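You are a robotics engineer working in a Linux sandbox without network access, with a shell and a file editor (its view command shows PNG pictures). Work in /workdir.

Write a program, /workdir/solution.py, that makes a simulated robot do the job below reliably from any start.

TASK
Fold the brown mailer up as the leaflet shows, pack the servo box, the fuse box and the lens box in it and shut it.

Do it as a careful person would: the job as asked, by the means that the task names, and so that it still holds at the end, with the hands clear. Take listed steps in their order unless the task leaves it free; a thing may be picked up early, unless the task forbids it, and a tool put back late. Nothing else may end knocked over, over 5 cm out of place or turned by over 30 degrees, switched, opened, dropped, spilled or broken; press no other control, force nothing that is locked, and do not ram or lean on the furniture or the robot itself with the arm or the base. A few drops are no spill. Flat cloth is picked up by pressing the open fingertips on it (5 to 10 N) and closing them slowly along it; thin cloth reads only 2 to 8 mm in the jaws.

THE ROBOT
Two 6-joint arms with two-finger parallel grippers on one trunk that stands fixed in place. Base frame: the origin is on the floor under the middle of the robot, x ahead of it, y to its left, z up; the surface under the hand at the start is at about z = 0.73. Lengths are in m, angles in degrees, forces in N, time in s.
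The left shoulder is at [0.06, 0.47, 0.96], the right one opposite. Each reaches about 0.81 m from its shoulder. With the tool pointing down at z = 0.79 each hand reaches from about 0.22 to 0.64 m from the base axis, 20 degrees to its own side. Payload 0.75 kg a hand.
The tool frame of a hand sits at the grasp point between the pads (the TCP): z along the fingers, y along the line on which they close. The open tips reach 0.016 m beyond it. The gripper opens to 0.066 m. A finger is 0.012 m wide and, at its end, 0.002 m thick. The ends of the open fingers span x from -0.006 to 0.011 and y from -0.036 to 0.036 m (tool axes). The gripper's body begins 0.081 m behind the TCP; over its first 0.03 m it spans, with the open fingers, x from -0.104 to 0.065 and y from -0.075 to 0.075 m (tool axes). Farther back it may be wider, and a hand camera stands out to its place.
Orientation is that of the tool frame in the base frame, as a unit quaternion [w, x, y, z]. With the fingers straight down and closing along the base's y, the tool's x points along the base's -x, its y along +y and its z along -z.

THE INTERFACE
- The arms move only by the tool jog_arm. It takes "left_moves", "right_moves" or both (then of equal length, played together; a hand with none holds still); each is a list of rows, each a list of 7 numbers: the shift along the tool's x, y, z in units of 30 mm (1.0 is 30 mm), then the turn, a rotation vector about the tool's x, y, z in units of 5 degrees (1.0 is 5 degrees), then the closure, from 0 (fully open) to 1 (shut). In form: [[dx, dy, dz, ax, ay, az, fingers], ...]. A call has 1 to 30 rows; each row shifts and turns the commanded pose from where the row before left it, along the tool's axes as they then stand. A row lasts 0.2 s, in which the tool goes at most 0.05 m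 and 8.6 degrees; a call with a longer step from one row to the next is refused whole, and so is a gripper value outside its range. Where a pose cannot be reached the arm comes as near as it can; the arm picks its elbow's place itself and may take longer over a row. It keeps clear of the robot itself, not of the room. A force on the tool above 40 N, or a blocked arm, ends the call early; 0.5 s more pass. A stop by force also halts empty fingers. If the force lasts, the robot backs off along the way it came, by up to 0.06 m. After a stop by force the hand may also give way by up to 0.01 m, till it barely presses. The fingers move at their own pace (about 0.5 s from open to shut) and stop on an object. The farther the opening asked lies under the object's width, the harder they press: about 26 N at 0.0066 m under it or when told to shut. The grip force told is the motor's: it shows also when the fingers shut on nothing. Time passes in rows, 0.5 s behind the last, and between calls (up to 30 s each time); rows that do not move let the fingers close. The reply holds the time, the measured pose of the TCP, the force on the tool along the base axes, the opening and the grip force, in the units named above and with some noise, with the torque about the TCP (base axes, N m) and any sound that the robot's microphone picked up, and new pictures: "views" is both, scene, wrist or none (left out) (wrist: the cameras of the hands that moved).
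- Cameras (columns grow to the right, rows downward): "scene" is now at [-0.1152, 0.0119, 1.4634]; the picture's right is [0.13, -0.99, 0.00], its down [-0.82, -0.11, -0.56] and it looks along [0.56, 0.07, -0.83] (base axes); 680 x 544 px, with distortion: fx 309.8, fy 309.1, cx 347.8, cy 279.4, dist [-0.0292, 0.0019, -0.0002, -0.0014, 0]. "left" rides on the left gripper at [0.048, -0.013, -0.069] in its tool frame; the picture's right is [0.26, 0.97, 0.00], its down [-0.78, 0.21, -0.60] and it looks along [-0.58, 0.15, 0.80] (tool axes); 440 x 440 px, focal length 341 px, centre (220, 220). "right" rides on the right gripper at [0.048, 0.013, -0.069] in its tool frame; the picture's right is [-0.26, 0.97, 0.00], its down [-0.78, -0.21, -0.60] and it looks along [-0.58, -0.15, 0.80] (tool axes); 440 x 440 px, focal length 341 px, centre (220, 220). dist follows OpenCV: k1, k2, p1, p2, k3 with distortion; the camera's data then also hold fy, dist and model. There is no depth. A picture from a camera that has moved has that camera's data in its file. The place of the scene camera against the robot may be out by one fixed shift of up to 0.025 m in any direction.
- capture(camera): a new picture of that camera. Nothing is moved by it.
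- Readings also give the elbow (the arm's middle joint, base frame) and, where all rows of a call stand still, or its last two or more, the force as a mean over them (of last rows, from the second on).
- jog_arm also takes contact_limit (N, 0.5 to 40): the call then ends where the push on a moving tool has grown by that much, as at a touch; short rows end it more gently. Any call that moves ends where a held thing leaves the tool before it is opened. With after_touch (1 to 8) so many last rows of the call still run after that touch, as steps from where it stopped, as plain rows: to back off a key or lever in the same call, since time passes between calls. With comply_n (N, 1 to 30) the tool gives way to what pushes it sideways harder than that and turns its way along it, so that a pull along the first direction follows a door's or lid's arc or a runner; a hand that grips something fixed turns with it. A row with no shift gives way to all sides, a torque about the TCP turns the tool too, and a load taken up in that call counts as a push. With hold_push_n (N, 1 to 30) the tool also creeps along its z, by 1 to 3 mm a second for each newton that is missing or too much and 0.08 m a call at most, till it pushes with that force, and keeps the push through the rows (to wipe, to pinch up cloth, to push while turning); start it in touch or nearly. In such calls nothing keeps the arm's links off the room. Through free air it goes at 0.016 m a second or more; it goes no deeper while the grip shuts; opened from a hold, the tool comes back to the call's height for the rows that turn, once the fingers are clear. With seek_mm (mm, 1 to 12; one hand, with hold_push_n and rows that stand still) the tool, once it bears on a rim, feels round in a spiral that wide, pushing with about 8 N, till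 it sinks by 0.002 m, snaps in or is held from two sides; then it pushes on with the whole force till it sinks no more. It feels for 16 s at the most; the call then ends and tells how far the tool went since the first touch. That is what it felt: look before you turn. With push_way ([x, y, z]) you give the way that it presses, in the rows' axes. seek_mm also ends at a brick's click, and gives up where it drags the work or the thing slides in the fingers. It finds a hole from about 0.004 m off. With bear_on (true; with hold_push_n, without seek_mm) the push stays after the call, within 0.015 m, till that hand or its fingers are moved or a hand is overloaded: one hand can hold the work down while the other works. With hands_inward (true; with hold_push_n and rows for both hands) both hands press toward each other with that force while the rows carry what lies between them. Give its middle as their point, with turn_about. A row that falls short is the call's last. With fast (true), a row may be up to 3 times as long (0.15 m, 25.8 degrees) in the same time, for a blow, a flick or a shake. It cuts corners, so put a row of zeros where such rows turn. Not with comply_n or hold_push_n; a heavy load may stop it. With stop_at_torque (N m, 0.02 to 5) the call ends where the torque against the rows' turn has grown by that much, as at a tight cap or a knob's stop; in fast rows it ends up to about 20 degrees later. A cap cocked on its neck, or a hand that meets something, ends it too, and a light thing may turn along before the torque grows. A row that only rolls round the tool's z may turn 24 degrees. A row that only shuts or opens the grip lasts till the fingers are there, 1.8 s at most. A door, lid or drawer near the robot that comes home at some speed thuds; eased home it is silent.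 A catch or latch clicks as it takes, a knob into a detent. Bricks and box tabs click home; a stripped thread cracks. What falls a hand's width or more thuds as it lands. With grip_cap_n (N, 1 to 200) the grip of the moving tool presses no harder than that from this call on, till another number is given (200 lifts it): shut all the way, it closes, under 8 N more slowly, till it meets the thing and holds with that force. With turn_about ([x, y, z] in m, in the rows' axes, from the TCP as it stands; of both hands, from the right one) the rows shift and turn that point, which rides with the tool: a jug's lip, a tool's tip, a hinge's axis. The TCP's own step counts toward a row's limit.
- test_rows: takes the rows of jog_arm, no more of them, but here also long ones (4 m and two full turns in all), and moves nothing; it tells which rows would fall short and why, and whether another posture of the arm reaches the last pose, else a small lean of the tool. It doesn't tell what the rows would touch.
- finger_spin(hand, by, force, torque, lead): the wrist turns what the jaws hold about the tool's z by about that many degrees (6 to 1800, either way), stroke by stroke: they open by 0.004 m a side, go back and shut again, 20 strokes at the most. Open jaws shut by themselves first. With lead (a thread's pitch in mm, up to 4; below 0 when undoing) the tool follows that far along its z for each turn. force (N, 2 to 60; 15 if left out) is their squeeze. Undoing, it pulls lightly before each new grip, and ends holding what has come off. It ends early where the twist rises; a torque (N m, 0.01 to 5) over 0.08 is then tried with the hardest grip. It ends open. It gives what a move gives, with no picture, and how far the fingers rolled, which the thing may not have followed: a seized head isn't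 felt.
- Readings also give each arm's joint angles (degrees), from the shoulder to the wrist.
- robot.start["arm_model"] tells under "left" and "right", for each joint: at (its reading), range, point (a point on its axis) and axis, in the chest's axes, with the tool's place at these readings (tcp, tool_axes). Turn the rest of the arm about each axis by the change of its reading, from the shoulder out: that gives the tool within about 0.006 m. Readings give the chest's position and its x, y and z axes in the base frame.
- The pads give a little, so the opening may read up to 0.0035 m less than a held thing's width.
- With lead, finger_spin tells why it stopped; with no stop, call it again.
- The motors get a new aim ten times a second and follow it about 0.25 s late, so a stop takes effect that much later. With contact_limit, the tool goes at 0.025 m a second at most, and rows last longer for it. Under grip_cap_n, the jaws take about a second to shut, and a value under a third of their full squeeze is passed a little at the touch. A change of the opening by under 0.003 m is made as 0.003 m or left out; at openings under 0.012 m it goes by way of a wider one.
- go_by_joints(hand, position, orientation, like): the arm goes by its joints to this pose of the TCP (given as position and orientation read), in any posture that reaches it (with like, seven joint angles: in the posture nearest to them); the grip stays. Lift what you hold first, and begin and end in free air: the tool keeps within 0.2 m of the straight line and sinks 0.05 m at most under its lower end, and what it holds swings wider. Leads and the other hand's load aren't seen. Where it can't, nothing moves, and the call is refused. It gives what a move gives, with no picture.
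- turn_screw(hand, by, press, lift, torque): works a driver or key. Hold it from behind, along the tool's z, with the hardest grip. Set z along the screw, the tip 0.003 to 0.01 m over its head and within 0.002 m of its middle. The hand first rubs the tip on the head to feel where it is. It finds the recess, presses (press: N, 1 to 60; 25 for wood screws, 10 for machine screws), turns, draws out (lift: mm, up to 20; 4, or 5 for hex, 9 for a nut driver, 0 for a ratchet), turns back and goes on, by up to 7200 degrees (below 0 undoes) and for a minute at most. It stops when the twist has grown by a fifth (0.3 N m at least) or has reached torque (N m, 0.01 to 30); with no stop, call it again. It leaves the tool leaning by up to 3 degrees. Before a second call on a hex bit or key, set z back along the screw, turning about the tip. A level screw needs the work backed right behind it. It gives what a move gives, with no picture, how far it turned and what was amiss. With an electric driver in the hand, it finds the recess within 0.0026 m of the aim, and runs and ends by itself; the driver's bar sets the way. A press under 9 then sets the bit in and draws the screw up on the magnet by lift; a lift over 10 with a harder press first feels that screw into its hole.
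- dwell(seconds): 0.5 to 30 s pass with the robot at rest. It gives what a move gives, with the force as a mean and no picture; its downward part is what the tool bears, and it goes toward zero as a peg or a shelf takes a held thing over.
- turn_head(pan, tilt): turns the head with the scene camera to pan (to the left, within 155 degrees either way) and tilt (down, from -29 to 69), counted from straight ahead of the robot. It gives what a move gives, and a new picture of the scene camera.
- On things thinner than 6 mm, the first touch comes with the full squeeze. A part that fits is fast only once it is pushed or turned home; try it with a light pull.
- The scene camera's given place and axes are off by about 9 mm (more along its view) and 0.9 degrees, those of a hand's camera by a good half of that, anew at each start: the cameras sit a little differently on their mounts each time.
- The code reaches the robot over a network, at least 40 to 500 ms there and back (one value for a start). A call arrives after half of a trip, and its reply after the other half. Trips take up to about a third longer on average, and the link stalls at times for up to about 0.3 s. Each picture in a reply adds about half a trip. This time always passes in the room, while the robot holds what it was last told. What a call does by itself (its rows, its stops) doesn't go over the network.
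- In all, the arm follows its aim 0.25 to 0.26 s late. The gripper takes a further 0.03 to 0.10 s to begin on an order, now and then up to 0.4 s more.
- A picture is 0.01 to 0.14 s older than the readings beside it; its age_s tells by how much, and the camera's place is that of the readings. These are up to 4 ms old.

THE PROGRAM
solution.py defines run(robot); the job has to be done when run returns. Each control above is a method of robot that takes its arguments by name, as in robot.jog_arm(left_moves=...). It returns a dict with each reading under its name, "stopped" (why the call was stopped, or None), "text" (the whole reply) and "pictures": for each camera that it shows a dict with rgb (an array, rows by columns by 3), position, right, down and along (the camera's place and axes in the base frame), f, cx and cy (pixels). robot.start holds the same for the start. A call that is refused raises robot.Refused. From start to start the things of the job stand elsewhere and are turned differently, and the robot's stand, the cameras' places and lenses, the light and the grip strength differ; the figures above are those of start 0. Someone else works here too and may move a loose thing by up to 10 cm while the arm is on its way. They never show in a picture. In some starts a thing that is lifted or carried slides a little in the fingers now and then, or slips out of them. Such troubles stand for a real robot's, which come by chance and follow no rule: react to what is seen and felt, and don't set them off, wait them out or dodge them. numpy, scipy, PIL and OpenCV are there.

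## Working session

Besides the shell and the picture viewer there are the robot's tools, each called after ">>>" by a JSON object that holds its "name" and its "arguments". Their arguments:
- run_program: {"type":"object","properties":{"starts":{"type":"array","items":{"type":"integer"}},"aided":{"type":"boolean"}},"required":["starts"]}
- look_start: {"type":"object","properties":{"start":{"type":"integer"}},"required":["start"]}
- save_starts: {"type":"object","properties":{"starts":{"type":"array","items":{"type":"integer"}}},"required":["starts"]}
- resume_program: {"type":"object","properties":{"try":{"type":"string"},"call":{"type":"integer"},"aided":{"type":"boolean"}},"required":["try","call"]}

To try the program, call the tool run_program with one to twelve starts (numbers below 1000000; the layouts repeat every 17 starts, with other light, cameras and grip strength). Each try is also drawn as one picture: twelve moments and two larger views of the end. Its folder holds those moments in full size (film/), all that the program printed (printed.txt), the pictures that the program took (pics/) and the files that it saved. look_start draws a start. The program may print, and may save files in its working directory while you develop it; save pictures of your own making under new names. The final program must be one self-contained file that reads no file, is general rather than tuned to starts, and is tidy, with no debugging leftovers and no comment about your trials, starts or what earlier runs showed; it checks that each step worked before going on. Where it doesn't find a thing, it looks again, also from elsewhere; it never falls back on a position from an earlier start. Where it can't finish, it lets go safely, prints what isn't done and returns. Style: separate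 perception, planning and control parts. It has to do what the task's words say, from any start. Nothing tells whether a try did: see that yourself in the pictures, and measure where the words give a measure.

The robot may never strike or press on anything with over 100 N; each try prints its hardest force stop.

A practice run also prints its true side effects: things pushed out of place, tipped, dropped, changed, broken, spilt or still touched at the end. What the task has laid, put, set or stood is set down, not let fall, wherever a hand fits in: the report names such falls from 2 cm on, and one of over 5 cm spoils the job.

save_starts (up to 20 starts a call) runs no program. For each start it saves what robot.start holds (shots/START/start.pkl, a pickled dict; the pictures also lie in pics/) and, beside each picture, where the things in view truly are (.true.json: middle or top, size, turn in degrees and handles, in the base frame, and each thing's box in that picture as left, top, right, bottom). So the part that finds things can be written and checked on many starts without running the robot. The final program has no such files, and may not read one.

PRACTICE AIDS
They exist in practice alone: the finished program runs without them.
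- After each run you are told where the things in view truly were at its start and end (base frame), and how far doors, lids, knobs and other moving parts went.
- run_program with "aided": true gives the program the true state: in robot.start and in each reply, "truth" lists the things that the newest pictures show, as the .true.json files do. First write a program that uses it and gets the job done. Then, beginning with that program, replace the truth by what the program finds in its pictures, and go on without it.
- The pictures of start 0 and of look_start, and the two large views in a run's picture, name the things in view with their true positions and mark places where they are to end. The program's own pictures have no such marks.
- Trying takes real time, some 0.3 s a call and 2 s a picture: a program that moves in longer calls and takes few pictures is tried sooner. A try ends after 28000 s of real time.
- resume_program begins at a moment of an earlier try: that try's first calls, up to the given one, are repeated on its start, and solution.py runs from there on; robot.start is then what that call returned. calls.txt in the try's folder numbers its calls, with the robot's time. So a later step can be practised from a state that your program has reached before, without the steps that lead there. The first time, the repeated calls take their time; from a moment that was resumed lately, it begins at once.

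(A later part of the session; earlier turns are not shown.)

```bash
cd /workdir && ls -la . src dev && wc -l src/*.py dev/*.py && cat src/a_geom.py src/b_model.py
```

```text
.:
total 92
drwxr-xr-x 10 agent agent  4096 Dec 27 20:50 .
drwxr-xr-x 22 root  root   4096 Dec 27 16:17 ..
drwxr-xr-x  2 agent agent  4096 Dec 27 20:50 __pycache__
drwxr-xr-x  2 agent agent  4096 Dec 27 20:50 dev
drwxr-xr-x  2 agent agent  4096 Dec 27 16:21 pics
drwxr-xr-x 88 agent agent  4096 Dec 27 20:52 runs
drwxr-xr-x 19 agent agent  4096 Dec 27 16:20 shots
-rw-r--r--  1 agent agent 50520 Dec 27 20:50 solution.py
drwxr-xr-x  2 agent agent  4096 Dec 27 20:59 src
drwxr-xr-x  2 agent agent  4096 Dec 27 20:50 src_old
drwxr-xr-x  3 agent agent  4096 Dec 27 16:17 start0

dev:
total 192
drwxr-xr-x  2 agent agent  4096 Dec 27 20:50 .
drwxr-xr-x 10 agent agent  4096 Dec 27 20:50 ..
-rwxr-xr-x  1 agent agent   296 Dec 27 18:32 L
-rw-r--r--  1 agent agent  1009 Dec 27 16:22 base.py
-rw-r--r--  1 agent agent   963 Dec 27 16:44 cal0.py
-rw-r--r--  1 agent agent  4556 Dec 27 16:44 cal1.py
-rw-r--r--  1 agent agent  2126 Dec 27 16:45 cal2.py
-rw-r--r--  1 agent agent  2753 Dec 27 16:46 cal3.py
-rw-r--r--  1 agent agent  1830 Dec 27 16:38 e1.py
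-rw-r--r--  1 agent agent  1277 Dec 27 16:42 e2.py
-rw-r--r--  1 agent agent  1194 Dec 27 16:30 f1.py
-rw-r--r--  1 agent agent  1490 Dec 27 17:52 ff.py
-rw-r--r--  1 agent agent  2559 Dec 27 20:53 fitlib.py
-rw-r--r--  1 agent agent  6108 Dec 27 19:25 hook.py
-rw-r--r--  1 agent agent   833 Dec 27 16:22 kin.py
-rw-r--r--  1 agent agent  1428 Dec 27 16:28 kin0.py
-rwxr-xr-x  1 agent agent    49 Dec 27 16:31 last.sh
-rw-r--r--  1 agent agent  1647 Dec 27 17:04 lib.py
-rw-r--r--  1 agent agent  4626 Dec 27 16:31 lib0.py
-rw-r--r--  1 agent agent  2395 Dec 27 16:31 lib1.py
-rw-r--r--  1 agent agent  1021 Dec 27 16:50 maps.py
-rwxr-xr-x  1 agent agent   728 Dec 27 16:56 mk.py
-rwxr-xr-x  1 agent agent    92 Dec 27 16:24 mk.sh
-rw-r--r--  1 agent agent   611 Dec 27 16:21 mont.py
-rw-r--r--  1 agent agent  2911 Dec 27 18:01 opt.py
-rw-r--r--  1 agent agent   968 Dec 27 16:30 plot.py
-rw-r--r--  1 agent agent  2825 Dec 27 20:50 s0.py
-rw-r--r--  1 agent agent  1226 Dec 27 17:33 stiff.py
-rw-r--r--  1 agent agent 14909 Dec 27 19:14 x0.py
-rw-r--r--  1 agent agent   369 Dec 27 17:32 x1.py
-rw-r--r--  1 agent agent  1124 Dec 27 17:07 x2.py
-rw-r--r--  1 agent agent  2852 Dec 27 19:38 x3.py
-rw-r--r--  1 agent agent  2533 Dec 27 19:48 x4.py
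-rw-r--r--  1 agent agent  3342 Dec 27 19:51 x5.py
-rw-r--r--  1 agent agent  2139 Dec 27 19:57 x6.py
-rw-r--r--  1 agent agent  3724 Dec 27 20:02 x7.py
-rw-r--r--  1 agent agent  3093 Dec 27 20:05 x8.py
-rw-r--r--  1 agent agent  2098 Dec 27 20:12 x9.py
-rw-r--r--  1 agent agent  1940 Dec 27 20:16 xa.py
-rw-r--r--  1 agent agent  2525 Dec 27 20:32 xb.py
-rw-r--r--  1 agent agent  1643 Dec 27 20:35 xc.py
-rw-r--r--  1 agent agent   463 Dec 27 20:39 xd.py

src:
total 72
drwxr-xr-x  2 agent agent  4096 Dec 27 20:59 .
drwxr-xr-x 10 agent agent  4096 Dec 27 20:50 ..
-rw-r--r--  1 agent agent  6318 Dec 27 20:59 a_geom.py
-rw-r--r--  1 agent agent  5165 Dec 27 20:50 b_model.py
-rw-r--r--  1 agent agent 18875 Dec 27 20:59 c_belief.py
-rw-r--r--  1 agent agent  5043 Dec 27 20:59 d_table.py
-rw-r--r--  1 agent agent  6315 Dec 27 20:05 f_plan.py
-rw-r--r--  1 agent agent  9080 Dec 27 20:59 k_control.py
   161 src/a_geom.py
   112 src/b_model.py
   381 src/c_belief.py
    81 src/d_table.py
   135 src/f_plan.py
   195 src/k_control.py
    20 dev/base.py
    18 dev/cal0.py
    74 dev/cal1.py
    26 dev/cal2.py
    37 dev/cal3.py
    36 dev/e1.py
    25 dev/e2.py
    20 dev/f1.py
    23 dev/ff.py
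    35 dev/fitlib.py
    92 dev/hook.py
    18 dev/kin.py
    27 dev/kin0.py
    31 dev/lib.py
    86 dev/lib0.py
    45 dev/lib1.py
    16 dev/maps.py
    10 dev/mk.py
    13 dev/mont.py
    46 dev/opt.py
    13 dev/plot.py
    39 dev/s0.py
    22 dev/stiff.py
   204 dev/x0.py
     4 dev/x1.py
    16 dev/x2.py
    34 dev/x3.py
    31 dev/x4.py
    39 dev/x5.py
    25 dev/x6.py
    39 dev/x7.py
    38 dev/x8.py
    20 dev/x9.py
    22 dev/xa.py
    28 dev/xb.py
    18 dev/xc.py
     6 dev/xd.py
  2361 total
import copy
import heapq
import itertools
import re
from collections import namedtuple

import cv2
import numpy as np
from scipy.ndimage import map_coordinates
from scipy.spatial import ConvexHull, cKDTree
from scipy.spatial.transform import Rotation

# ----------------------------------------------------------------------------
# Geometry and arm kinematics
# ----------------------------------------------------------------------------

MM = 0.001
TABLE = 0.73
PLATE_FRONT, PLATE_TOP = 0.18, 0.83  # the plate that carries the arms
X, Y, Z = np.eye(3)
DOWN = np.diag([-1.0, 1.0, -1.0])
SIDE = {"left": 1, "right": -1}
OTHER = {"left": "right", "right": "left"}


class Failure(Exception):
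    """A step that cannot be completed."""


def vec(*values):
    return np.array(values, float)


def unit(vectors):
    return vectors / (np.linalg.norm(vectors, axis=-1, keepdims=True) + 1e-12)


def turn(axis, angle):
    """Rotation matrix about a unit axis (radians)."""
    k = np.array([[0, -axis[2], axis[1]], [axis[2], 0, -axis[0]], [-axis[1], axis[0], 0]])
    return np.eye(3) + np.sin(angle) * k + (1 - np.cos(angle)) * k @ k


def rot(axis, degrees):
    return turn(axis, np.radians(degrees))


def from_rotvec(v):
    angle = np.linalg.norm(v)
    return turn(v / angle, angle) if angle > 1e-12 else np.eye(3)


def to_rotvec(matrix):
    return Rotation.from_matrix(matrix).as_rotvec()


def wrap(angle, period=2 * np.pi):
    return (angle + period / 2) % period - period / 2


SHOULDER = {"left": vec(0.06, 0.47, 0.96), "right": vec(0.06, -0.47, 0.96)}
UPPER_ARM, UPPER_ARM_SKEW = np.hypot(0.05955, 0.3), np.arctan2(0.05955, 0.3)
FOREARM, WRIST_TO_TCP = 0.3, 0.1997
FLANGE = np.array([[0, 0, 1.0], [0, 1, 0], [-1, 0, 0]])


def chain(hand, q):
    """Tool position, tool axes, and a point and the axis of each joint."""
    shoulder, waist = SHOULDER[hand], turn(Z, q[0])
    elbow = shoulder + waist @ turn(Y, q[1] + UPPER_ARM_SKEW) @ (UPPER_ARM * Z)
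    forearm = waist @ turn(Y, q[1] + q[2] - np.pi / 2)
    wrist = elbow + FOREARM * forearm[:, 0]
    rolled = forearm @ turn(X, q[3])
    axes = rolled @ turn(Y, q[4]) @ turn(X, q[5]) @ FLANGE
    points = np.array([shoulder, shoulder, elbow, wrist, wrist, wrist])
    directions = np.array([Z, waist[:, 1], waist[:, 1], forearm[:, 0], rolled[:, 1], axes[:, 2]])
    return wrist + WRIST_TO_TCP * axes[:, 2], axes, points, directions


def inverse_kinematics(hand, position, axes, near):
    """The joint angles nearest to `near` that give this tool pose, or None."""
    d = position - WRIST_TO_TCP * axes[:, 2] - SHOULDER[hand]
    cosine = (d @ d - UPPER_ARM ** 2 - FOREARM ** 2) / (2 * UPPER_ARM * FOREARM)
    if abs(cosine) > 1:
        return None
    bend, waist = np.arccos(cosine), np.arctan2(d[1], d[0])
    shoulder = (np.arctan2(np.hypot(d[0], d[1]), d[2]) - UPPER_ARM_SKEW
                - np.arctan2(FOREARM * np.sin(bend), UPPER_ARM + FOREARM * cosine))
    elbow = bend + UPPER_ARM_SKEW
    m = (turn(Z, waist) @ turn(Y, shoulder + elbow - np.pi / 2)).T @ axes @ FLANGE.T
    roll, pitch, spin = np.arctan2(m[1, 0], -m[2, 0]), np.arccos(np.clip(m[0, 0], -1, 1)), np.arctan2(m[0, 1], m[0, 2])
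    options = [near + wrap(vec(waist, shoulder, elbow, *wrist) - near)
               for wrist in ((roll, pitch, spin), (roll + np.pi, -pitch, spin + np.pi))]
    return min(options, key=lambda q: np.abs(q - near).sum())


def upright_joints(hand, position, axes):
    """The joint angles for a tool pose with the wrist bent the usual way and not wound up, or None."""
    q = inverse_kinematics(hand, position, axes, vec(0, 0, 1.5, 0, 1, 0))
    return q if q is None or q[4] > 0 else wrap(q * (1, 1, 1, 1, -1, 1) + (0, 0, 0, np.pi, 0, np.pi))


def read_pose(reply, hand):
    w, x, y, z = reply[hand + "_orientation"]
    return vec(*reply[hand + "_position"]), Rotation.from_quat([x, y, z, w]).as_matrix()


def read_joints(reply, hand):
    """Joint angles as the motors read them, refined by the finer reading of the tool's pose."""
    j, s = np.radians(reply[hand + "_joint angles"]), -SIDE[hand]
    coarse = vec(s * j[0], j[1], j[3], s * j[4], j[5], s * j[6])
    fine = inverse_kinematics(hand, *read_pose(reply, hand), coarse)
    return coarse if fine is None else fine


def box_corners(low, high):
    return np.array([(x, y, z) for x in (low[0], high[0]) for y in (low[1], high[1]) for z in (low[2], high[2])]) * MM


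def surface_points(corners, spacing):
    """Points spread over the convex hull of some corners."""
    points = []
    for a, b, c in corners[ConvexHull(corners).simplices]:
        n = int(np.ceil(max(np.linalg.norm(d) for d in (b - a, c - a, c - b)) / spacing))
        points += [a + (b - a) * i / n + (c - a) * j / n for i in range(n + 1) for j in range(n + 1 - i)]
    points = np.vstack([corners, points])
    return points[np.union1d(np.unique(np.round(points / spacing), axis=0, return_index=True)[1], range(len(corners)))]


# The hand, as convex solids in the tool frame. A finger's y counts from the inner face of its tip.
TIP = vec(1.5, 0, 17) * MM
FULL_OPENING = 0.066
FINGER = np.vstack([box_corners((x0, y0, z), (x1, y1, z))[::2] for z, x0, x1, y0, y1 in (
    (17, -4, 7.5, 0, 1.5), (-33, -19, 23, 5, 25), (-52, -26, 32, 7, 28), (-72, -17, 20, 8, 28))])
HAND_BODY = [box_corners((-20, -75, -95), (22, 75, -71)), box_corners((-42, -22, -130), (32, 22, -92)),
             box_corners((-36, -36, -215), (36, 36, -130)), box_corners((-104, -24, -134), (-42, 24, -92)),
             box_corners((43, -25, -89), (65, 25, -68))]
FINGER_POINTS = surface_points(FINGER, 3 * MM)
BODY_POINTS = np.vstack([surface_points(part, 8 * MM) for part in HAND_BODY])


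def both_fingers(points, opening):
    return [(points + Y * opening / 2) * (1, s, 1) for s in (1, -1)]



Pose = namedtuple("Pose", "position axes grip")


def grip_for(millimetres):
    """The closure that leaves the jaws this far open."""
    return float(np.clip(1 - millimetres * MM / FULL_OPENING, 0, 1))


def at_tip(point, axes, grip=1.0, finger=0):
    """The pose that puts a fingertip at a point; finger is +1 or -1 along the tool's y, 0 for between."""
    return Pose(point - axes @ (TIP + Y * finger * FULL_OPENING / 2 * (1 - grip)), axes, grip)


def shifted(pose, by):
    return pose._replace(position=pose.position + by)

# ----------------------------------------------------------------------------
# The mailer: a tree of rigid panels. Its frame stands on the table under the
# middle of the floor, with u toward the lid, v to the left and z up.
# ----------------------------------------------------------------------------

CARD = 3 * MM


class Panel:
    """One panel as it lies in the flat blank; a positive fold lifts it off the table."""

    def __init__(self, parent, hinge, outward, outline):
        self.parent = parent
        self.hinge = vec(hinge[0] * MM, hinge[1] * MM, CARD / 2)
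        self.outward = vec(*outward, 0)
        self.axis = np.cross(self.outward, Z)
        self.outline = np.array([(u * MM, v * MM, CARD / 2) for u, v in outline])


def mirrored(half):
    return half + [(u, -v) for u, v in reversed(half)]


def make_panels():
    panels = {
        "floor": Panel(None, (0, 0), (1, 0), mirrored([(-56.5, 93), (56.5, 93)])),
        "front": Panel("floor", (-56.5, 0), (-1, 0),
                       mirrored([(-106, 4), (-110, 9.5), (-115.7, 11.5), (-115.7, 89.7), (-56.5, 89.7)])),
        "back": Panel("floor", (56.5, 0), (1, 0), mirrored([(56.5, 89.7), (115.8, 89.7)])),
        "lid": Panel("back", (115.8, 0), (1, 0), mirrored([(115.8, 82), (225.5, 82)])),
        "tuck": Panel("lid", (225.5, 0), (1, 0),
                      mirrored([(225.5, 78), (260.3, 78), (269, 74.7), (275.3, 68.7), (279.3, 60)])),
    }
    ear = [(60.4, 89.7), (60.4, 137), (64.5, 141.5), (98.6, 141.5), (112.3, 116.6), (114.6, 89.7)]
    wing = [(118.8, 82), (121.7, 95), (128.3, 104.8), (137.6, 114), (147.9, 122), (165.5, 132.4),
            (202.4, 132.4), (220.3, 82)]
    inner = [(-54, 159), (-51.3, 216), (-41, 216), (-39, 219), (-20, 219), (-18, 216)]
    inner += [(-u, v) for u, v in reversed(inner)]
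    for side, s in SIDE.items():
        for name, parent, v, outline in (
                ("front ear", "front", 89.7, [(-u, v) for u, v in ear]),
                ("back ear", "back", 89.7, ear),
                ("wing", "lid", 82, wing),
                ("outer", "floor", 93, [(-58, 93), (-58, 152.3), (58, 152.3), (58, 93)]),
                ("top", side + " outer", 152.3, [(-54.3, 152.3), (-54, 159), (54, 159), (54.3, 152.3)]),
                ("inner", side + " top", 159, inner)):
            panels[f"{side} {name}"] = Panel(parent, (0, s * v), (0, s), [(a, s * b) for a, b in outline])
    return panels


PANELS = make_panels()
HINGES = list(PANELS)[1:]


def lineage(name):
    """The hinges between the floor and this panel."""
    return [] if name == "floor" else lineage(PANELS[name].parent) + [name]


def panel_frames(origin, axes, folds):
    """For each panel the rotation and shift that take its flat coordinates to the base frame."""
    frames = {"floor": (axes, origin)}
    for name in HINGES:
        panel = PANELS[name]
        rotation, shift = frames[panel.parent]
        folded = rotation @ turn(panel.axis, folds[name])
        frames[name] = folded, shift + (rotation - folded) @ panel.hinge
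    return frames


def inside_outline(outline, points):
    """Which points lie within a polygon (first two coordinates)."""
    a, b = outline[:, None, :2], np.roll(outline, -1, 0)[:, None, :2]
    u, v = points[..., 0], points[..., 1]
    crosses = (a[..., 1] > v) != (b[..., 1] > v)
    along = (v - a[..., 1]) / np.where(crosses, b[..., 1] - a[..., 1], 1)
    return (crosses & (u < a[..., 0] + along * (b[..., 0] - a[..., 0]))).sum(0) % 2 == 1


def edge_pieces(longest=20 * MM, samples=5):
    """Short stretches of the edges of both faces of all panels: their panels and flat sample points."""
    names, points = [], []
    for name, panel in PANELS.items():
        for a, b in zip(panel.outline, np.roll(panel.outline, -1, 0)):
            length = np.linalg.norm(b - a)
            if length > 9 * MM:
                count = int(np.ceil(length / longest))
                for piece in np.linspace(a, b, count * samples + 2)[1:-1].reshape(count, samples, 3):
                    names += [name, name]
                    points += [piece - Z * CARD / 2, piece + Z * CARD / 2]
    return np.array(names), np.array(points)


EDGE_PANELS, EDGE_POINTS = edge_pieces()


def cast_rays(frames, eye, targets):
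    """What rays from an eye through targets meet first on the mailer.

    Gives the range as a share of the target's (infinite for a miss) and the face's normal (zero on a cut rim).
    """
    nearest, normals = np.full(len(targets), np.inf), np.zeros((len(targets), 3))
    for name, (rotation, shift) in frames.items():
        start, rays = (eye - shift) @ rotation, (targets - eye) @ rotation
        facing = 1 if start[2] > CARD / 2 else -1
        for layer in (1, 0.5, 0, -0.5, -1):
            share = (CARD / 2 * (1 + facing * layer) - start[2]) / np.where(np.abs(rays[:, 2]) > 1e-9, rays[:, 2], 1e-9)
            hits = np.flatnonzero((share > 0) & (share < nearest))
            hits = hits[inside_outline(PANELS[name].outline, start + share[hits, None] * rays[hits])]
            nearest[hits], normals[hits] = share[hits], (layer == 1) * facing * rotation[:, 2]
    return nearest, normals
```

```bash
cd /workdir && cat src/c_belief.py src/d_table.py
```

```text
# ----------------------------------------------------------------------------
# Perception
# ----------------------------------------------------------------------------

def white_balanced(image):
    """The image with the colour cast of its light, nearly grey parts taken out."""
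    pixels = image[::4, ::4].reshape(-1, 3) + 1
    warmth = np.log(pixels[:, 0] / pixels[:, 2])
    grey = pixels[(pixels[:, 1] > 80) & (pixels.max(1) < 245) & (warmth > -0.35) & (warmth < 0.16)]
    return image / np.median(grey / grey[:, 1:2], 0) if len(grey) > 200 else image


class View:
    """A picture with the readings that belong to it."""

    def __init__(self, name, reply):
        picture = reply["pictures"][name]
        self.name, self.rgb = name, np.ascontiguousarray(picture["rgb"])
        self.focal = vec(picture["f"], picture.get("fy", picture["f"]))
        self.centre = vec(picture["cx"], picture["cy"])
        self.dist = picture.get("dist", np.zeros(5))
        self.position = vec(*picture["position"])
        self.axes = Rotation.from_matrix(np.array([picture[k] for k in ("right", "down", "along")]).T).as_matrix()
        self.joints = {hand: read_joints(reply, hand) for hand in SIDE}
        self.opening = {hand: reply[hand + "_gripper_width"] for hand in SIDE}
        if name in SIDE:
            position, axes = read_pose(reply, name)
            self.position, self.axes = axes.T @ (self.position - position), axes.T @ self.axes
        self.smooth = white_balanced(cv2.GaussianBlur(self.rgb.astype(np.float32), (0, 0), 0.8))

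    def imagined(self, joints, opening):
        """The geometry of a view that this hand's camera would have with the arms at other joint angles."""
        view = copy.copy(self)
        view.joints, view.opening = joints, opening
        return view


class Camera:
    """A view's camera at an estimated pose."""

    def __init__(self, view, position, axes):
        self.view, self.position, self.axes = view, position, axes

    def depth(self, points):
        return (points - self.position) @ self.axes[:, 2]

    def project(self, points):
        local = (points - self.position) @ self.axes
        p = local[..., :2] / np.maximum(local[..., 2:], 0.005)
        k1, k2, p1, p2 = self.view.dist[:4]
        if k1:
            p = np.clip(p, -2, 2)
            x, y, r2 = p[..., 0], p[..., 1], (p * p).sum(-1)
            p = p * (1 + k1 * r2 + k2 * r2 * r2)[..., None] + np.stack(
                [2 * p1 * x * y + p2 * (r2 + 2 * x * x), p1 * (r2 + 2 * y * y) + 2 * p2 * x * y], -1)
        return p * self.view.focal + self.view.centre

    def gradient(self, points, normals):
        """How many pixels along `normals` the points' pictures move for each metre that they move."""
        here = self.project(points)
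        return np.stack([((self.project(points + 1e-5 * d) - here) * normals).sum(-1) / 1e-5 for d in (X, Y, Z)], -1)


POSE = slice(0, 3)
FOLD = {name: 3 + k for k, name in enumerate(HINGES)}
ZEROS = {"left": slice(19, 25), "right": slice(25, 31)}
MOUNT = {"left": slice(31, 37), "right": slice(37, 43), "scene": slice(43, 49)}
FOOT = {"left": slice(49, 52), "right": slice(52, 55)}
CALIBRATION, JITTER = slice(19, 55), slice(55, 61)


class Belief:
    """Gaussian estimate of the mailer's pose and folds and of the errors in joint zeros, cameras and arm feet.

    The last six entries hold the pose error of the one picture that is being fitted.
    """

    def __init__(self):
        self.x = np.zeros(JITTER.stop)
        spread = np.full(JITTER.stop, 1e-4)
        spread[POSE] = 0.3, 0.3, 1.0
        for hand in SIDE:
            spread[ZEROS[hand]] = np.radians([1.2, 0.7, 0.7, 3.5, 2.0, 3.0])
            spread[FOOT[hand]] = 5 * MM, 5 * MM, 2 * MM
            spread[MOUNT[hand]] = [4 * MM] * 3 + [0.007] * 3
        spread[MOUNT["scene"]] = [15 * MM] * 3 + [0.012] * 3
        self.cov = np.diag(spread ** 2)
        self.jitter = np.repeat([0.5 * MM, 0.002], 3)

    def copy(self):
        return copy.deepcopy(self)

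    def reset(self, index, value, spread):
        self.x[index] = value
        self.cov[index, :] = 0
        self.cov[:, index] = 0
        self.loosen(index, spread)

    def loosen(self, index, spread):
        extra = np.zeros(len(self.x))
        extra[index] = np.square(spread)
        self.cov += np.diag(extra)

    def spread(self, index):
        return np.sqrt(np.diag(self.cov)[index])

    def expect(self, name, degrees, spread):
        self.reset(FOLD[name], np.radians(degrees), np.radians(spread))

    def doubt(self, name, spread):
        self.loosen(FOLD[name], np.radians(spread))

    def adopt(self, other):
        self.x, self.cov = other.x.copy(), other.cov.copy()

    def end_calibration(self):
        """Holds the robot's errors fixed from now on; what is left of them is put down to the single pictures."""
        self.reset(CALIBRATION, self.x[CALIBRATION], 1e-5)
        self.jitter = 1.6 * self.jitter

    @property
    def origin(self):
        return vec(self.x[0], self.x[1], TABLE)

    @property
    def axes(self):
        return turn(Z, self.x[2])

    def fold(self, name):
        return np.degrees(self.x[FOLD[name]])

    def frames(self, folds=None):
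        angles = {name: self.x[k] for name, k in FOLD.items()}
        angles.update({name: np.radians(angle) for name, angle in (folds or {}).items()})
        return panel_frames(self.origin, self.axes, angles)

    def point(self, u, v, z, panel="floor", folds=None):
        """Where a point of a panel is, given in flat coordinates (mm); `folds` overrides angles."""
        rotation, shift = self.frames(folds)[panel]
        return rotation @ vec(u, v, z) * MM + shift

    def arm(self, hand, joints):
        tool, axes, pivots, directions = chain(hand, joints + self.x[ZEROS[hand]])
        return tool + self.x[FOOT[hand]], axes, pivots + self.x[FOOT[hand]], directions

    def camera(self, view):
        mount, jitter = self.x[MOUNT[view.name]], self.x[JITTER]
        position, axes = view.position + mount[:3], from_rotvec(mount[3:]) @ view.axes
        if view.name in SIDE:
            tool, tool_axes = self.arm(view.name, view.joints[view.name])[:2]
            position, axes = tool + tool_axes @ position, tool_axes @ axes
        return Camera(view, position + jitter[:3], from_rotvec(jitter[3:]) @ axes)

    def jacobian(self, view, panels, points, gradients):
        """Change of measurements with the state, given their gradients in the places of panel points."""
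        rows = np.zeros((len(points), len(self.x)))

        def swing(pivot, axis):
            return (np.cross(axis, points - pivot) * gradients).sum(1)

        rows[:, :2], rows[:, 2] = gradients[:, :2], swing(self.origin, Z)
        frames = self.frames()
        for name, column in FOLD.items():
            moved = np.isin(panels, [p for p in PANELS if name in lineage(p)])
            rotation, shift = frames[name]
            rows[:, column] = moved * swing(rotation @ PANELS[name].hinge + shift, rotation @ PANELS[name].axis)
        eye, carrier = self.camera(view).position, np.eye(3)
        if view.name in SIDE:
            _, carrier, pivots, directions = self.arm(view.name, view.joints[view.name])
            rows[:, ZEROS[view.name]] = -np.stack([swing(*joint) for joint in zip(pivots, directions)], 1)
            rows[:, FOOT[view.name]] = -gradients
        for columns, axes in ((MOUNT[view.name], carrier), (JITTER, np.eye(3))):
            rows[:, columns] = -np.hstack([gradients @ axes, np.cross(points - eye, gradients) @ axes])
        return rows


def card_mask(view):
    """The pixels that have the colour of brown card."""
    red, green, blue = np.moveaxis(np.log(view.smooth + 4), 2, 0)
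    warmth = red - blue
    return (warmth > 0.22) & (warmth < 0.95) & (red - green > 0.15 * warmth) & (red - green < 0.62 * warmth)


def robot_mask(belief, view, spread=20):
    """The pixels that the robot may cover, with all that is black within `spread` pixels of its arms."""
    camera, mask = belief.camera(view), np.zeros(view.rgb.shape[:2], np.uint8)

    def cover(solid):
        between = np.vstack([(solid[:, None] * t + solid * (1 - t)).reshape(-1, 3) for t in (0.2, 0.5, 1)])
        between = between[camera.depth(between) > 0.015]
        if len(between):
            cv2.fillConvexPoly(mask, cv2.convexHull(camera.project(between).astype(np.int32)), 1)

    for hand in SIDE:
        tool, axes, pivots, _ = belief.arm(hand, view.joints[hand])
        for part in both_fingers(FINGER, view.opening[hand]) + ([] if hand == view.name else HAND_BODY):
            cover(tool + part @ axes.T)
        if hand != view.name:
            cover(np.vstack([pivots[k] + box_corners([-30] * 3, [30] * 3) for k in (2, 3)]))
    if spread:
        dark = (view.smooth.max(2) < 75) & ~card_mask(view) & (grown(mask, spread) > 0)
        mask |= cv2.morphologyEx(dark.astype(np.uint8), cv2.MORPH_OPEN, np.ones((7, 7), np.uint8))
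    for y in np.arange(-0.6, 0.6, 0.1):
        cover(np.array([(x, y + dy, PLATE_TOP) for x in (0, PLATE_FRONT) for dy in (0, 0.1)]))
    return grown(mask, 4)


def grown(mask, pixels):
    return cv2.dilate(mask, np.ones((2 * pixels + 1,) * 2, np.uint8))


class TableMap:
    """A grid over the table, seen from above; rows run along x and columns along y."""

    def __init__(self, cell, corner=(0.05, -0.5), size=(0.75, 1.2)):
        self.cell = cell
        rows, columns = np.mgrid[0:int(size[0] / cell), 0:int(size[1] / cell)]
        self.places = vec(*corner) + cell * np.stack([rows, columns], -1)
        self.xs, self.ys = self.places[:, 0, 0], self.places[0, :, 1]

    def sample(self, camera, image, height):
        points = np.dstack([self.places, np.full(self.places.shape[:2], TABLE + height)])
        pixels = np.where(camera.depth(points)[..., None] > 0.03, camera.project(points), -9)
        return cv2.remap(image.astype(np.float32), pixels.astype(np.float32), None, cv2.INTER_LINEAR)


def match_mailer(belief, view, yaws):
    """Where on the table the mailer's shape, folded as believed, best covers the card in a view: x, y and yaw."""
    grid, half, camera = TableMap(4 * MM), 90, belief.camera(view)
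    evidence = np.where(robot_mask(belief, view) | (view.smooth.max(2) < 45), 0, np.where(card_mask(view), 1, -1))
    evidence = np.pad(grid.sample(camera, evidence, 0), half)
    trial, best = belief.copy(), (-np.inf,)
    for trial.x[2] in yaws:
        shape = np.zeros((2 * half + 1,) * 2, np.uint8)
        for name, (rotation, shift) in trial.frames().items():
            rays = PANELS[name].outline @ rotation.T + shift - camera.position
            cast = camera.position + rays * (TABLE - camera.position[2]) / np.minimum(rays[:, 2:], -0.01)
            cv2.fillPoly(shape, [np.round((cast - trial.origin)[:, 1::-1] / grid.cell + half).astype(np.int32)], 1)
        scores = cv2.matchTemplate(evidence, 2 * shape.astype(np.float32) - grown(shape, 6), cv2.TM_CCORR)
        cell = np.unravel_index(np.argmax(scores), scores.shape)
        best = max(best, (scores[cell], *grid.places[cell], trial.x[2]))
    return vec(*best[1:])


Edges = namedtuple("Edges", "panels points pixels normals outline")


def visible_edges(belief, view):
    """The edge pieces that a view should show. On the mailer's outline, the normals point away from the card."""
    camera, frames = belief.camera(view), belief.frames()
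    points = np.array([flat @ frames[name][0].T + frames[name][1] for name, flat in zip(EDGE_PANELS, EDGE_POINTS)])
    pixels, depth = camera.project(points), camera.depth(points[:, 2])
    tangents = pixels[:, -1] - pixels[:, 0]
    keep = ((depth > 0.04) & (np.linalg.norm(tangents, axis=1) > 2.5)
            & np.all((pixels[:, 2] > -30) & (pixels[:, 2] < vec(*view.rgb.shape[1::-1]) + 30), 1))
    panels, points, pixels, depth, tangents = (a[keep] for a in (EDGE_PANELS, points, pixels, depth, tangents))
    middle, pixel_size = points[:, 2], depth[:, None] / view.focal[0]
    across = unit(np.cross(points[:, -1] - points[:, 0], middle - camera.position))
    probes = [middle + side * reach * across for reach in (0.3 * MM, 3 * pixel_size) for side in (-1, 1)]
    ranges, faces = cast_rays(frames, camera.position, np.vstack(probes))
    ranges, faces = ranges.reshape(4, -1), faces.reshape(4, -1, 3)
    empty = np.isinf(ranges)
    unhidden = np.abs(np.minimum(*ranges[:2]) - 1) * depth < 2.5 * MM
    outline = (empty[0] != empty[1]) & np.all(empty[:2] == empty[2:], 0)
    crease = ~empty.any(0) & (np.linalg.norm(faces[0] - faces[1], axis=1) > 0.5) & (pixel_size[:, 0] < 1.1 * MM)
    away = camera.project(middle + np.where(empty[0], -1, 1)[:, None] * MM * across) - pixels[:, 2]
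    normals = unit(tangents[:, ::-1] * (-1, 1))
    normals *= np.sign((away * normals).sum(1))[:, None]
    keep = unhidden & (outline | crease)
    return Edges(*(a[keep] for a in (panels, points, pixels, normals, outline)))


def find_steps(view, mask, edges, reach, count=4):
    """For each edge piece, the offsets of the clearest steps along its normal and their odds of being that edge."""
    offsets = np.arange(-reach - 2.0, reach + 2.1, 0.5)
    line = edges.pixels[:, :, None] + offsets[:, None] * edges.normals[:, None, None]
    where = [line[..., 1], line[..., 0]]
    hidden = map_coordinates(mask, where, order=0, cval=1).any(1)
    red, blue = (map_coordinates(view.smooth[..., k], where, order=1).mean(1) for k in (0, 2))
    signal = np.where(hidden, np.nan, np.where(edges.outline[:, None], red - blue, red))
    fall = np.nan_to_num(signal[:, :-6] - signal[:, 6:])
    fall = np.where(edges.outline[:, None], fall, np.abs(fall))
    before, at, after = fall[:, :-2], fall[:, 1:-1], fall[:, 2:]
    contrast = at / (np.maximum(red[:, 1:-7], red[:, 7:-1]) + 20)
    odds = np.where(edges.outline[:, None], 600 * (contrast - 0.09), 300 * (contrast - 0.05))
    odds = np.clip(odds, 0, np.where(edges.outline, 100, 25)[:, None])
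    odds *= (at > before) & (at >= after) & (before > 0) & (after > 0)
    fine = offsets[4:-4] + 0.25 * (before - after) / np.minimum(before - 2 * at + after, -1e-6)
    best = np.argsort(-odds / (1 + (offsets[4:-4] / reach) ** 2), 1)[:, :count]
    return np.take_along_axis(fine, best, 1), np.take_along_axis(odds, best, 1)


def best_pairing(mean, cov, rows, steps, odds, noise, width=24):
    """Pairs edge pieces with steps by a beam search over Kalman updates: the best mean, covariance and score."""
    means, covs, scores = mean[None], cov[None], np.zeros(1)
    for k in np.argsort(np.einsum("ij,jk,ik->i", rows, cov, rows) / (odds.max(1) + 1e-9)):
        gains = covs @ rows[k]
        variances = (gains @ rows[k] + noise[k] ** 2)[:, None]
        errors = steps[k] - (means @ rows[k])[:, None]
        rewards = np.log(odds[k] + 1e-9) - 0.5 * (np.log(2 * np.pi * variances) + errors ** 2 / variances)
        skip = np.where(rewards.max(1) > 1, -2.0, 0.0)
        options = scores[:, None] + np.column_stack([rewards, skip])
        parents, picks = np.unravel_index(np.argsort(-options, None)[:width], options.shape)
        alive = options[parents, picks] > options.max() - 25
        parents, picks = parents[alive], picks[alive]
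        weighted = gains[parents] / variances[parents] * (picks < len(odds[k]))[:, None]
        means = means[parents] + weighted * errors[parents, np.minimum(picks, len(odds[k]) - 1), None]
        covs = covs[parents] - weighted[:, :, None] * gains[parents, None]
        scores = options[parents, picks]
    return means[0], covs[0], scores[0]


def edge_model(belief, view, edges):
    """How the edges' places (in pixels along their normals) change with the state, and how true the model is."""
    gradients = belief.camera(view).gradient(edges.points[:, 2], edges.normals)
    error = np.where(edges.outline, 0.3, 0.6) * MM * np.linalg.norm(gradients, axis=1)
    return belief.jacobian(view, edges.panels, edges.points[:, 2], gradients), error


def uncovered(mask, edges):
    return ~map_coordinates(mask, edges.pixels.T[::-1], order=0, cval=1).any(0)


Fit = namedtuple("Fit", "belief score found expected")


def fit_edges(prior, view, mask, begin):
    """Fits the mailer's edges in a view, setting out from the state `begin`.

    Also gives a score, and how many pieces of the outline were found of those expected.
    """
    fit = prior.copy()
    fit.x = begin.copy()
    for slack, limit in ((1.5, 60), (1.0, 40), (0.6, 8), (0.5, 4)):
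        edges = visible_edges(fit, view)
        if len(edges.panels) < 4:
            return Fit(prior, 0, 0, 0)
        rows, error = edge_model(fit, view, edges)
        reach = np.clip(3 * np.sqrt(np.einsum("ij,jk,ik->i", rows, prior.cov, rows).max()), 4, limit)
        steps, odds = find_steps(view, mask, edges, np.ceil(reach))
        noise = np.hypot(slack, error)
        change, fit.cov, score = best_pairing(prior.x - fit.x, prior.cov, rows, steps, odds, noise)
        fit.x = fit.x + change
    found = np.any((np.abs(steps - (rows @ change)[:, None]) < 2.5 * noise[:, None]) & (odds > 0), 1)
    expected = edges.outline & uncovered(mask, edges)
    return Fit(fit, score, found[expected].sum(), expected.sum())


def fit_mailer(belief, view):
    """The best fit of the mailer in a view; folds that are little known are tried from several angles."""
    prior, mask = belief.copy(), robot_mask(belief, view)
    prior.reset(JITTER, 0, prior.jitter)
    best = fit_edges(prior, view, mask, prior.x)
    for index in FOLD.values():
        spread, base = prior.spread(index), best.belief.x
        if spread > np.radians(9):
            for side in (-2, -1, 1, 2) if spread > np.radians(14) else (-1.5, 1.5):
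                begin = base.copy()
                begin[index] = max(0, prior.x[index] + side * spread)
                best = max(best, fit_edges(prior, view, mask, begin), key=lambda fit: fit.score)
    best.belief.reset(JITTER, 0, 1e-4)
    return best


def search_mailer(belief, view):
    """The best fit of the mailer in a view when it may lie anywhere on the table."""
    moved = belief.copy()
    moved.reset(POSE, match_mailer(belief, view, np.radians(np.arange(-180, 180, 4))), (0.02, 0.02, 0.1))
    moved.cov[POSE, POSE] += np.diag(np.square([*2 * belief.spread(MOUNT[view.name])[:2], 0]))
    return fit_mailer(moved, view)


def spreads_after(belief, view):
    """The spreads that the belief would have after a view."""
    edges, cov = visible_edges(belief, view), belief.cov.copy()
    cov[JITTER, JITTER] = np.diag(belief.jitter ** 2)
    rows, error = edge_model(belief, view, edges)
    noise = np.hypot(0.5, error) * np.where(edges.outline, 1.5, 3)
    rows = (rows / noise[:, None])[uncovered(robot_mask(belief, view, 0), edges)]
    return np.sqrt(np.diag(cov - cov @ rows.T @ np.linalg.solve(rows @ cov @ rows.T + np.eye(len(rows)), rows @ cov)))


Bay = namedtuple("Bay", "right left far")
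Box = namedtuple("Box", "name place yaw")
BOX_SIZE = {"servo": vec(58, 36, 18) * MM, "fuse": vec(50, 34, 18) * MM, "lens": vec(44, 36, 18) * MM}
BOX_HEIGHT = 18 * MM


def survey_bay(belief, view):
    """The working place: from the table's right edge to the yellow line, and up to the leaflet's foot."""
    grid, camera = TableMap(3 * MM), belief.camera(view)
    seen = grid.sample(camera, 1 - robot_mask(belief, view), 0) > 0.99
    red, green, blue = np.moveaxis(np.log(grid.sample(camera, view.smooth, 0) + 4), 2, 0)
    plain = seen & ~(grid.sample(camera, card_mask(view), 0) > 0)
    near = (grid.xs < 0.56)[:, None]
    yellow = (plain & near & (green - blue > 0.5) & (red - green < 0.25)).sum(0) * (grid.ys > belief.x[1])
    steps = np.abs(np.roll(green, 2, 1) - np.roll(green, -2, 1)) * (plain & np.roll(plain, 3, 1) & np.roll(plain, -3, 1))
    edge = (np.minimum(steps, 0.3) * near).sum(0) * (grid.ys < belief.x[1] - 0.15) * (grid.ys > -0.48)
    if yellow.max() < 15 or edge.max() < 2:
        return None
    right, left = grid.ys[edge.argmax()], grid.ys[yellow > 0.7 * yellow.max()].min() + 5 * MM
    middle = (grid.ys > right + 0.08) & (grid.ys < left - 0.12)
    rise = (np.roll(green, -3, 0) - green > 0.08) & plain & np.roll(plain, -3, 0)
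    foot = np.flatnonzero((rise[:, middle].mean(1) > 0.4) & (grid.xs > 0.5))
    return Bay(right, left, grid.xs[foot[0]]) if len(foot) else None


def key_colour(name, colours):
    """Where the colour that marks a box is: the servo's blue, the fuse label's red, the lens box's black."""
    red, green, blue = np.moveaxis(np.log(colours + 4), -1, 0)
    if name == "servo":
        return (blue - red > 0.55) & (blue > np.log(60))
    if name == "fuse":
        return (red - green > 0.14) & (red - green > 0.72 * (red - blue))
    return (green < np.log(0.5 * np.percentile(colours[..., 1], 75))) & (np.abs(red - blue) < 0.25)


def spot_boxes(belief, view, name, bay):
    """Places in and just beside the bay where a patch of the box's colour is."""
    grid, camera = TableMap(2 * MM, (0.15, bay.right - 0.01), (bay.far - 0.15, bay.left - bay.right + 0.11)), belief.camera(view)
    height = 0.8 * BOX_HEIGHT
    colours = grid.sample(camera, view.smooth, height)
    patches = key_colour(name, colours) & (grid.sample(camera, 1 - robot_mask(belief, view, 0), height) > 0.99)
    patches = cv2.morphologyEx(patches.astype(np.uint8), cv2.MORPH_CLOSE, np.ones((5, 5), np.uint8))
    _, _, stats, centres = cv2.connectedComponentsWithStats(patches)
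    smallest, largest = (12, 350) if name == "fuse" else (70, 1100)
    return [grid.places[0, 0] + grid.cell * centre[::-1] for (_, _, width, length, area), centre in zip(stats, centres)
            if smallest < area < largest and 4 < min(width, length) and max(width, length) < 48]


def fit_box(belief, view, name, near, base=0.0, reach=28):
    """The box whose top best matches a hand's view within `reach` mm of a place, or None; it stands at height `base`."""
    length, width = np.round(BOX_SIZE[name][:2] / MM).astype(int)
    half, camera = reach + 42, belief.camera(view)
    grid = TableMap(MM, near[:2] - half * MM, [(2 * half + 1.5) * MM] * 2)
    colours = grid.sample(camera, view.smooth, base + BOX_HEIGHT)
    seen = grid.sample(camera, 1 - robot_mask(belief, view, 0), base + BOX_HEIGHT) > 0.99
    key = key_colour(name, colours)
    white = ~key_colour("lens", colours) & (np.ptp(np.log(colours + 4), axis=2) < 0.2)
    layers = np.dstack([np.log(colours[..., ::2] + 8), seen, white if name == "fuse" else key]).astype(np.float32)
    inner = np.zeros((length + 1, width + 1), np.float32)
    inner[2:-2, 2:-2], inner[4:-4, 4:-4] = 1, 0
    ends, flanks = np.zeros_like(inner), np.zeros_like(inner)
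    ends[[0, -1], 2:-2], flanks[2:-2, [0, -1]] = 1, 1
    best = (0,)
    for yaw in np.arange(0, 180, 1.5):
        turned = cv2.warpAffine(layers, cv2.getRotationMatrix2D((half, half), -yaw, 1), seen.shape)
        score = 0
        for axis, sides in ((0, ends), (1, flanks)):
            step = np.abs(np.roll(turned, 1, axis) - np.roll(turned, -1, axis))[..., :2].max(2)
            strength = np.where(turned[..., 2] > 0.99, step / (step + 0.06), 0.3).astype(np.float32)
            score += cv2.matchTemplate(strength, sides / sides.sum(), cv2.TM_CCORR) / 3
        score += cv2.matchTemplate(turned[..., 3].copy(), inner / inner.sum(), cv2.TM_CCORR) / 3
        cell = np.unravel_index(score.argmax(), score.shape)
        best = max(best, (score[cell], yaw, cell[0] + length / 2 - half, cell[1] + width / 2 - half))
    score, yaw, along, across = best
    box = Box(name, vec(*near[:2], TABLE + base) + rot(Z, yaw) @ vec(along, across, 0) * MM, yaw)
    top = np.all(np.abs((grid.places - box.place[:2]) @ rot(Z, yaw)[:2, :2]) < BOX_SIZE[name][:2] / 2 - 2 * MM, 2)
    marked = key[top].mean()
    labelled = 0.05 < marked < 0.5 if name == "fuse" else 0.4 < marked < 0.95
    return box if score > 0.74 and labelled and seen[top].mean() > 0.8 else None
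```

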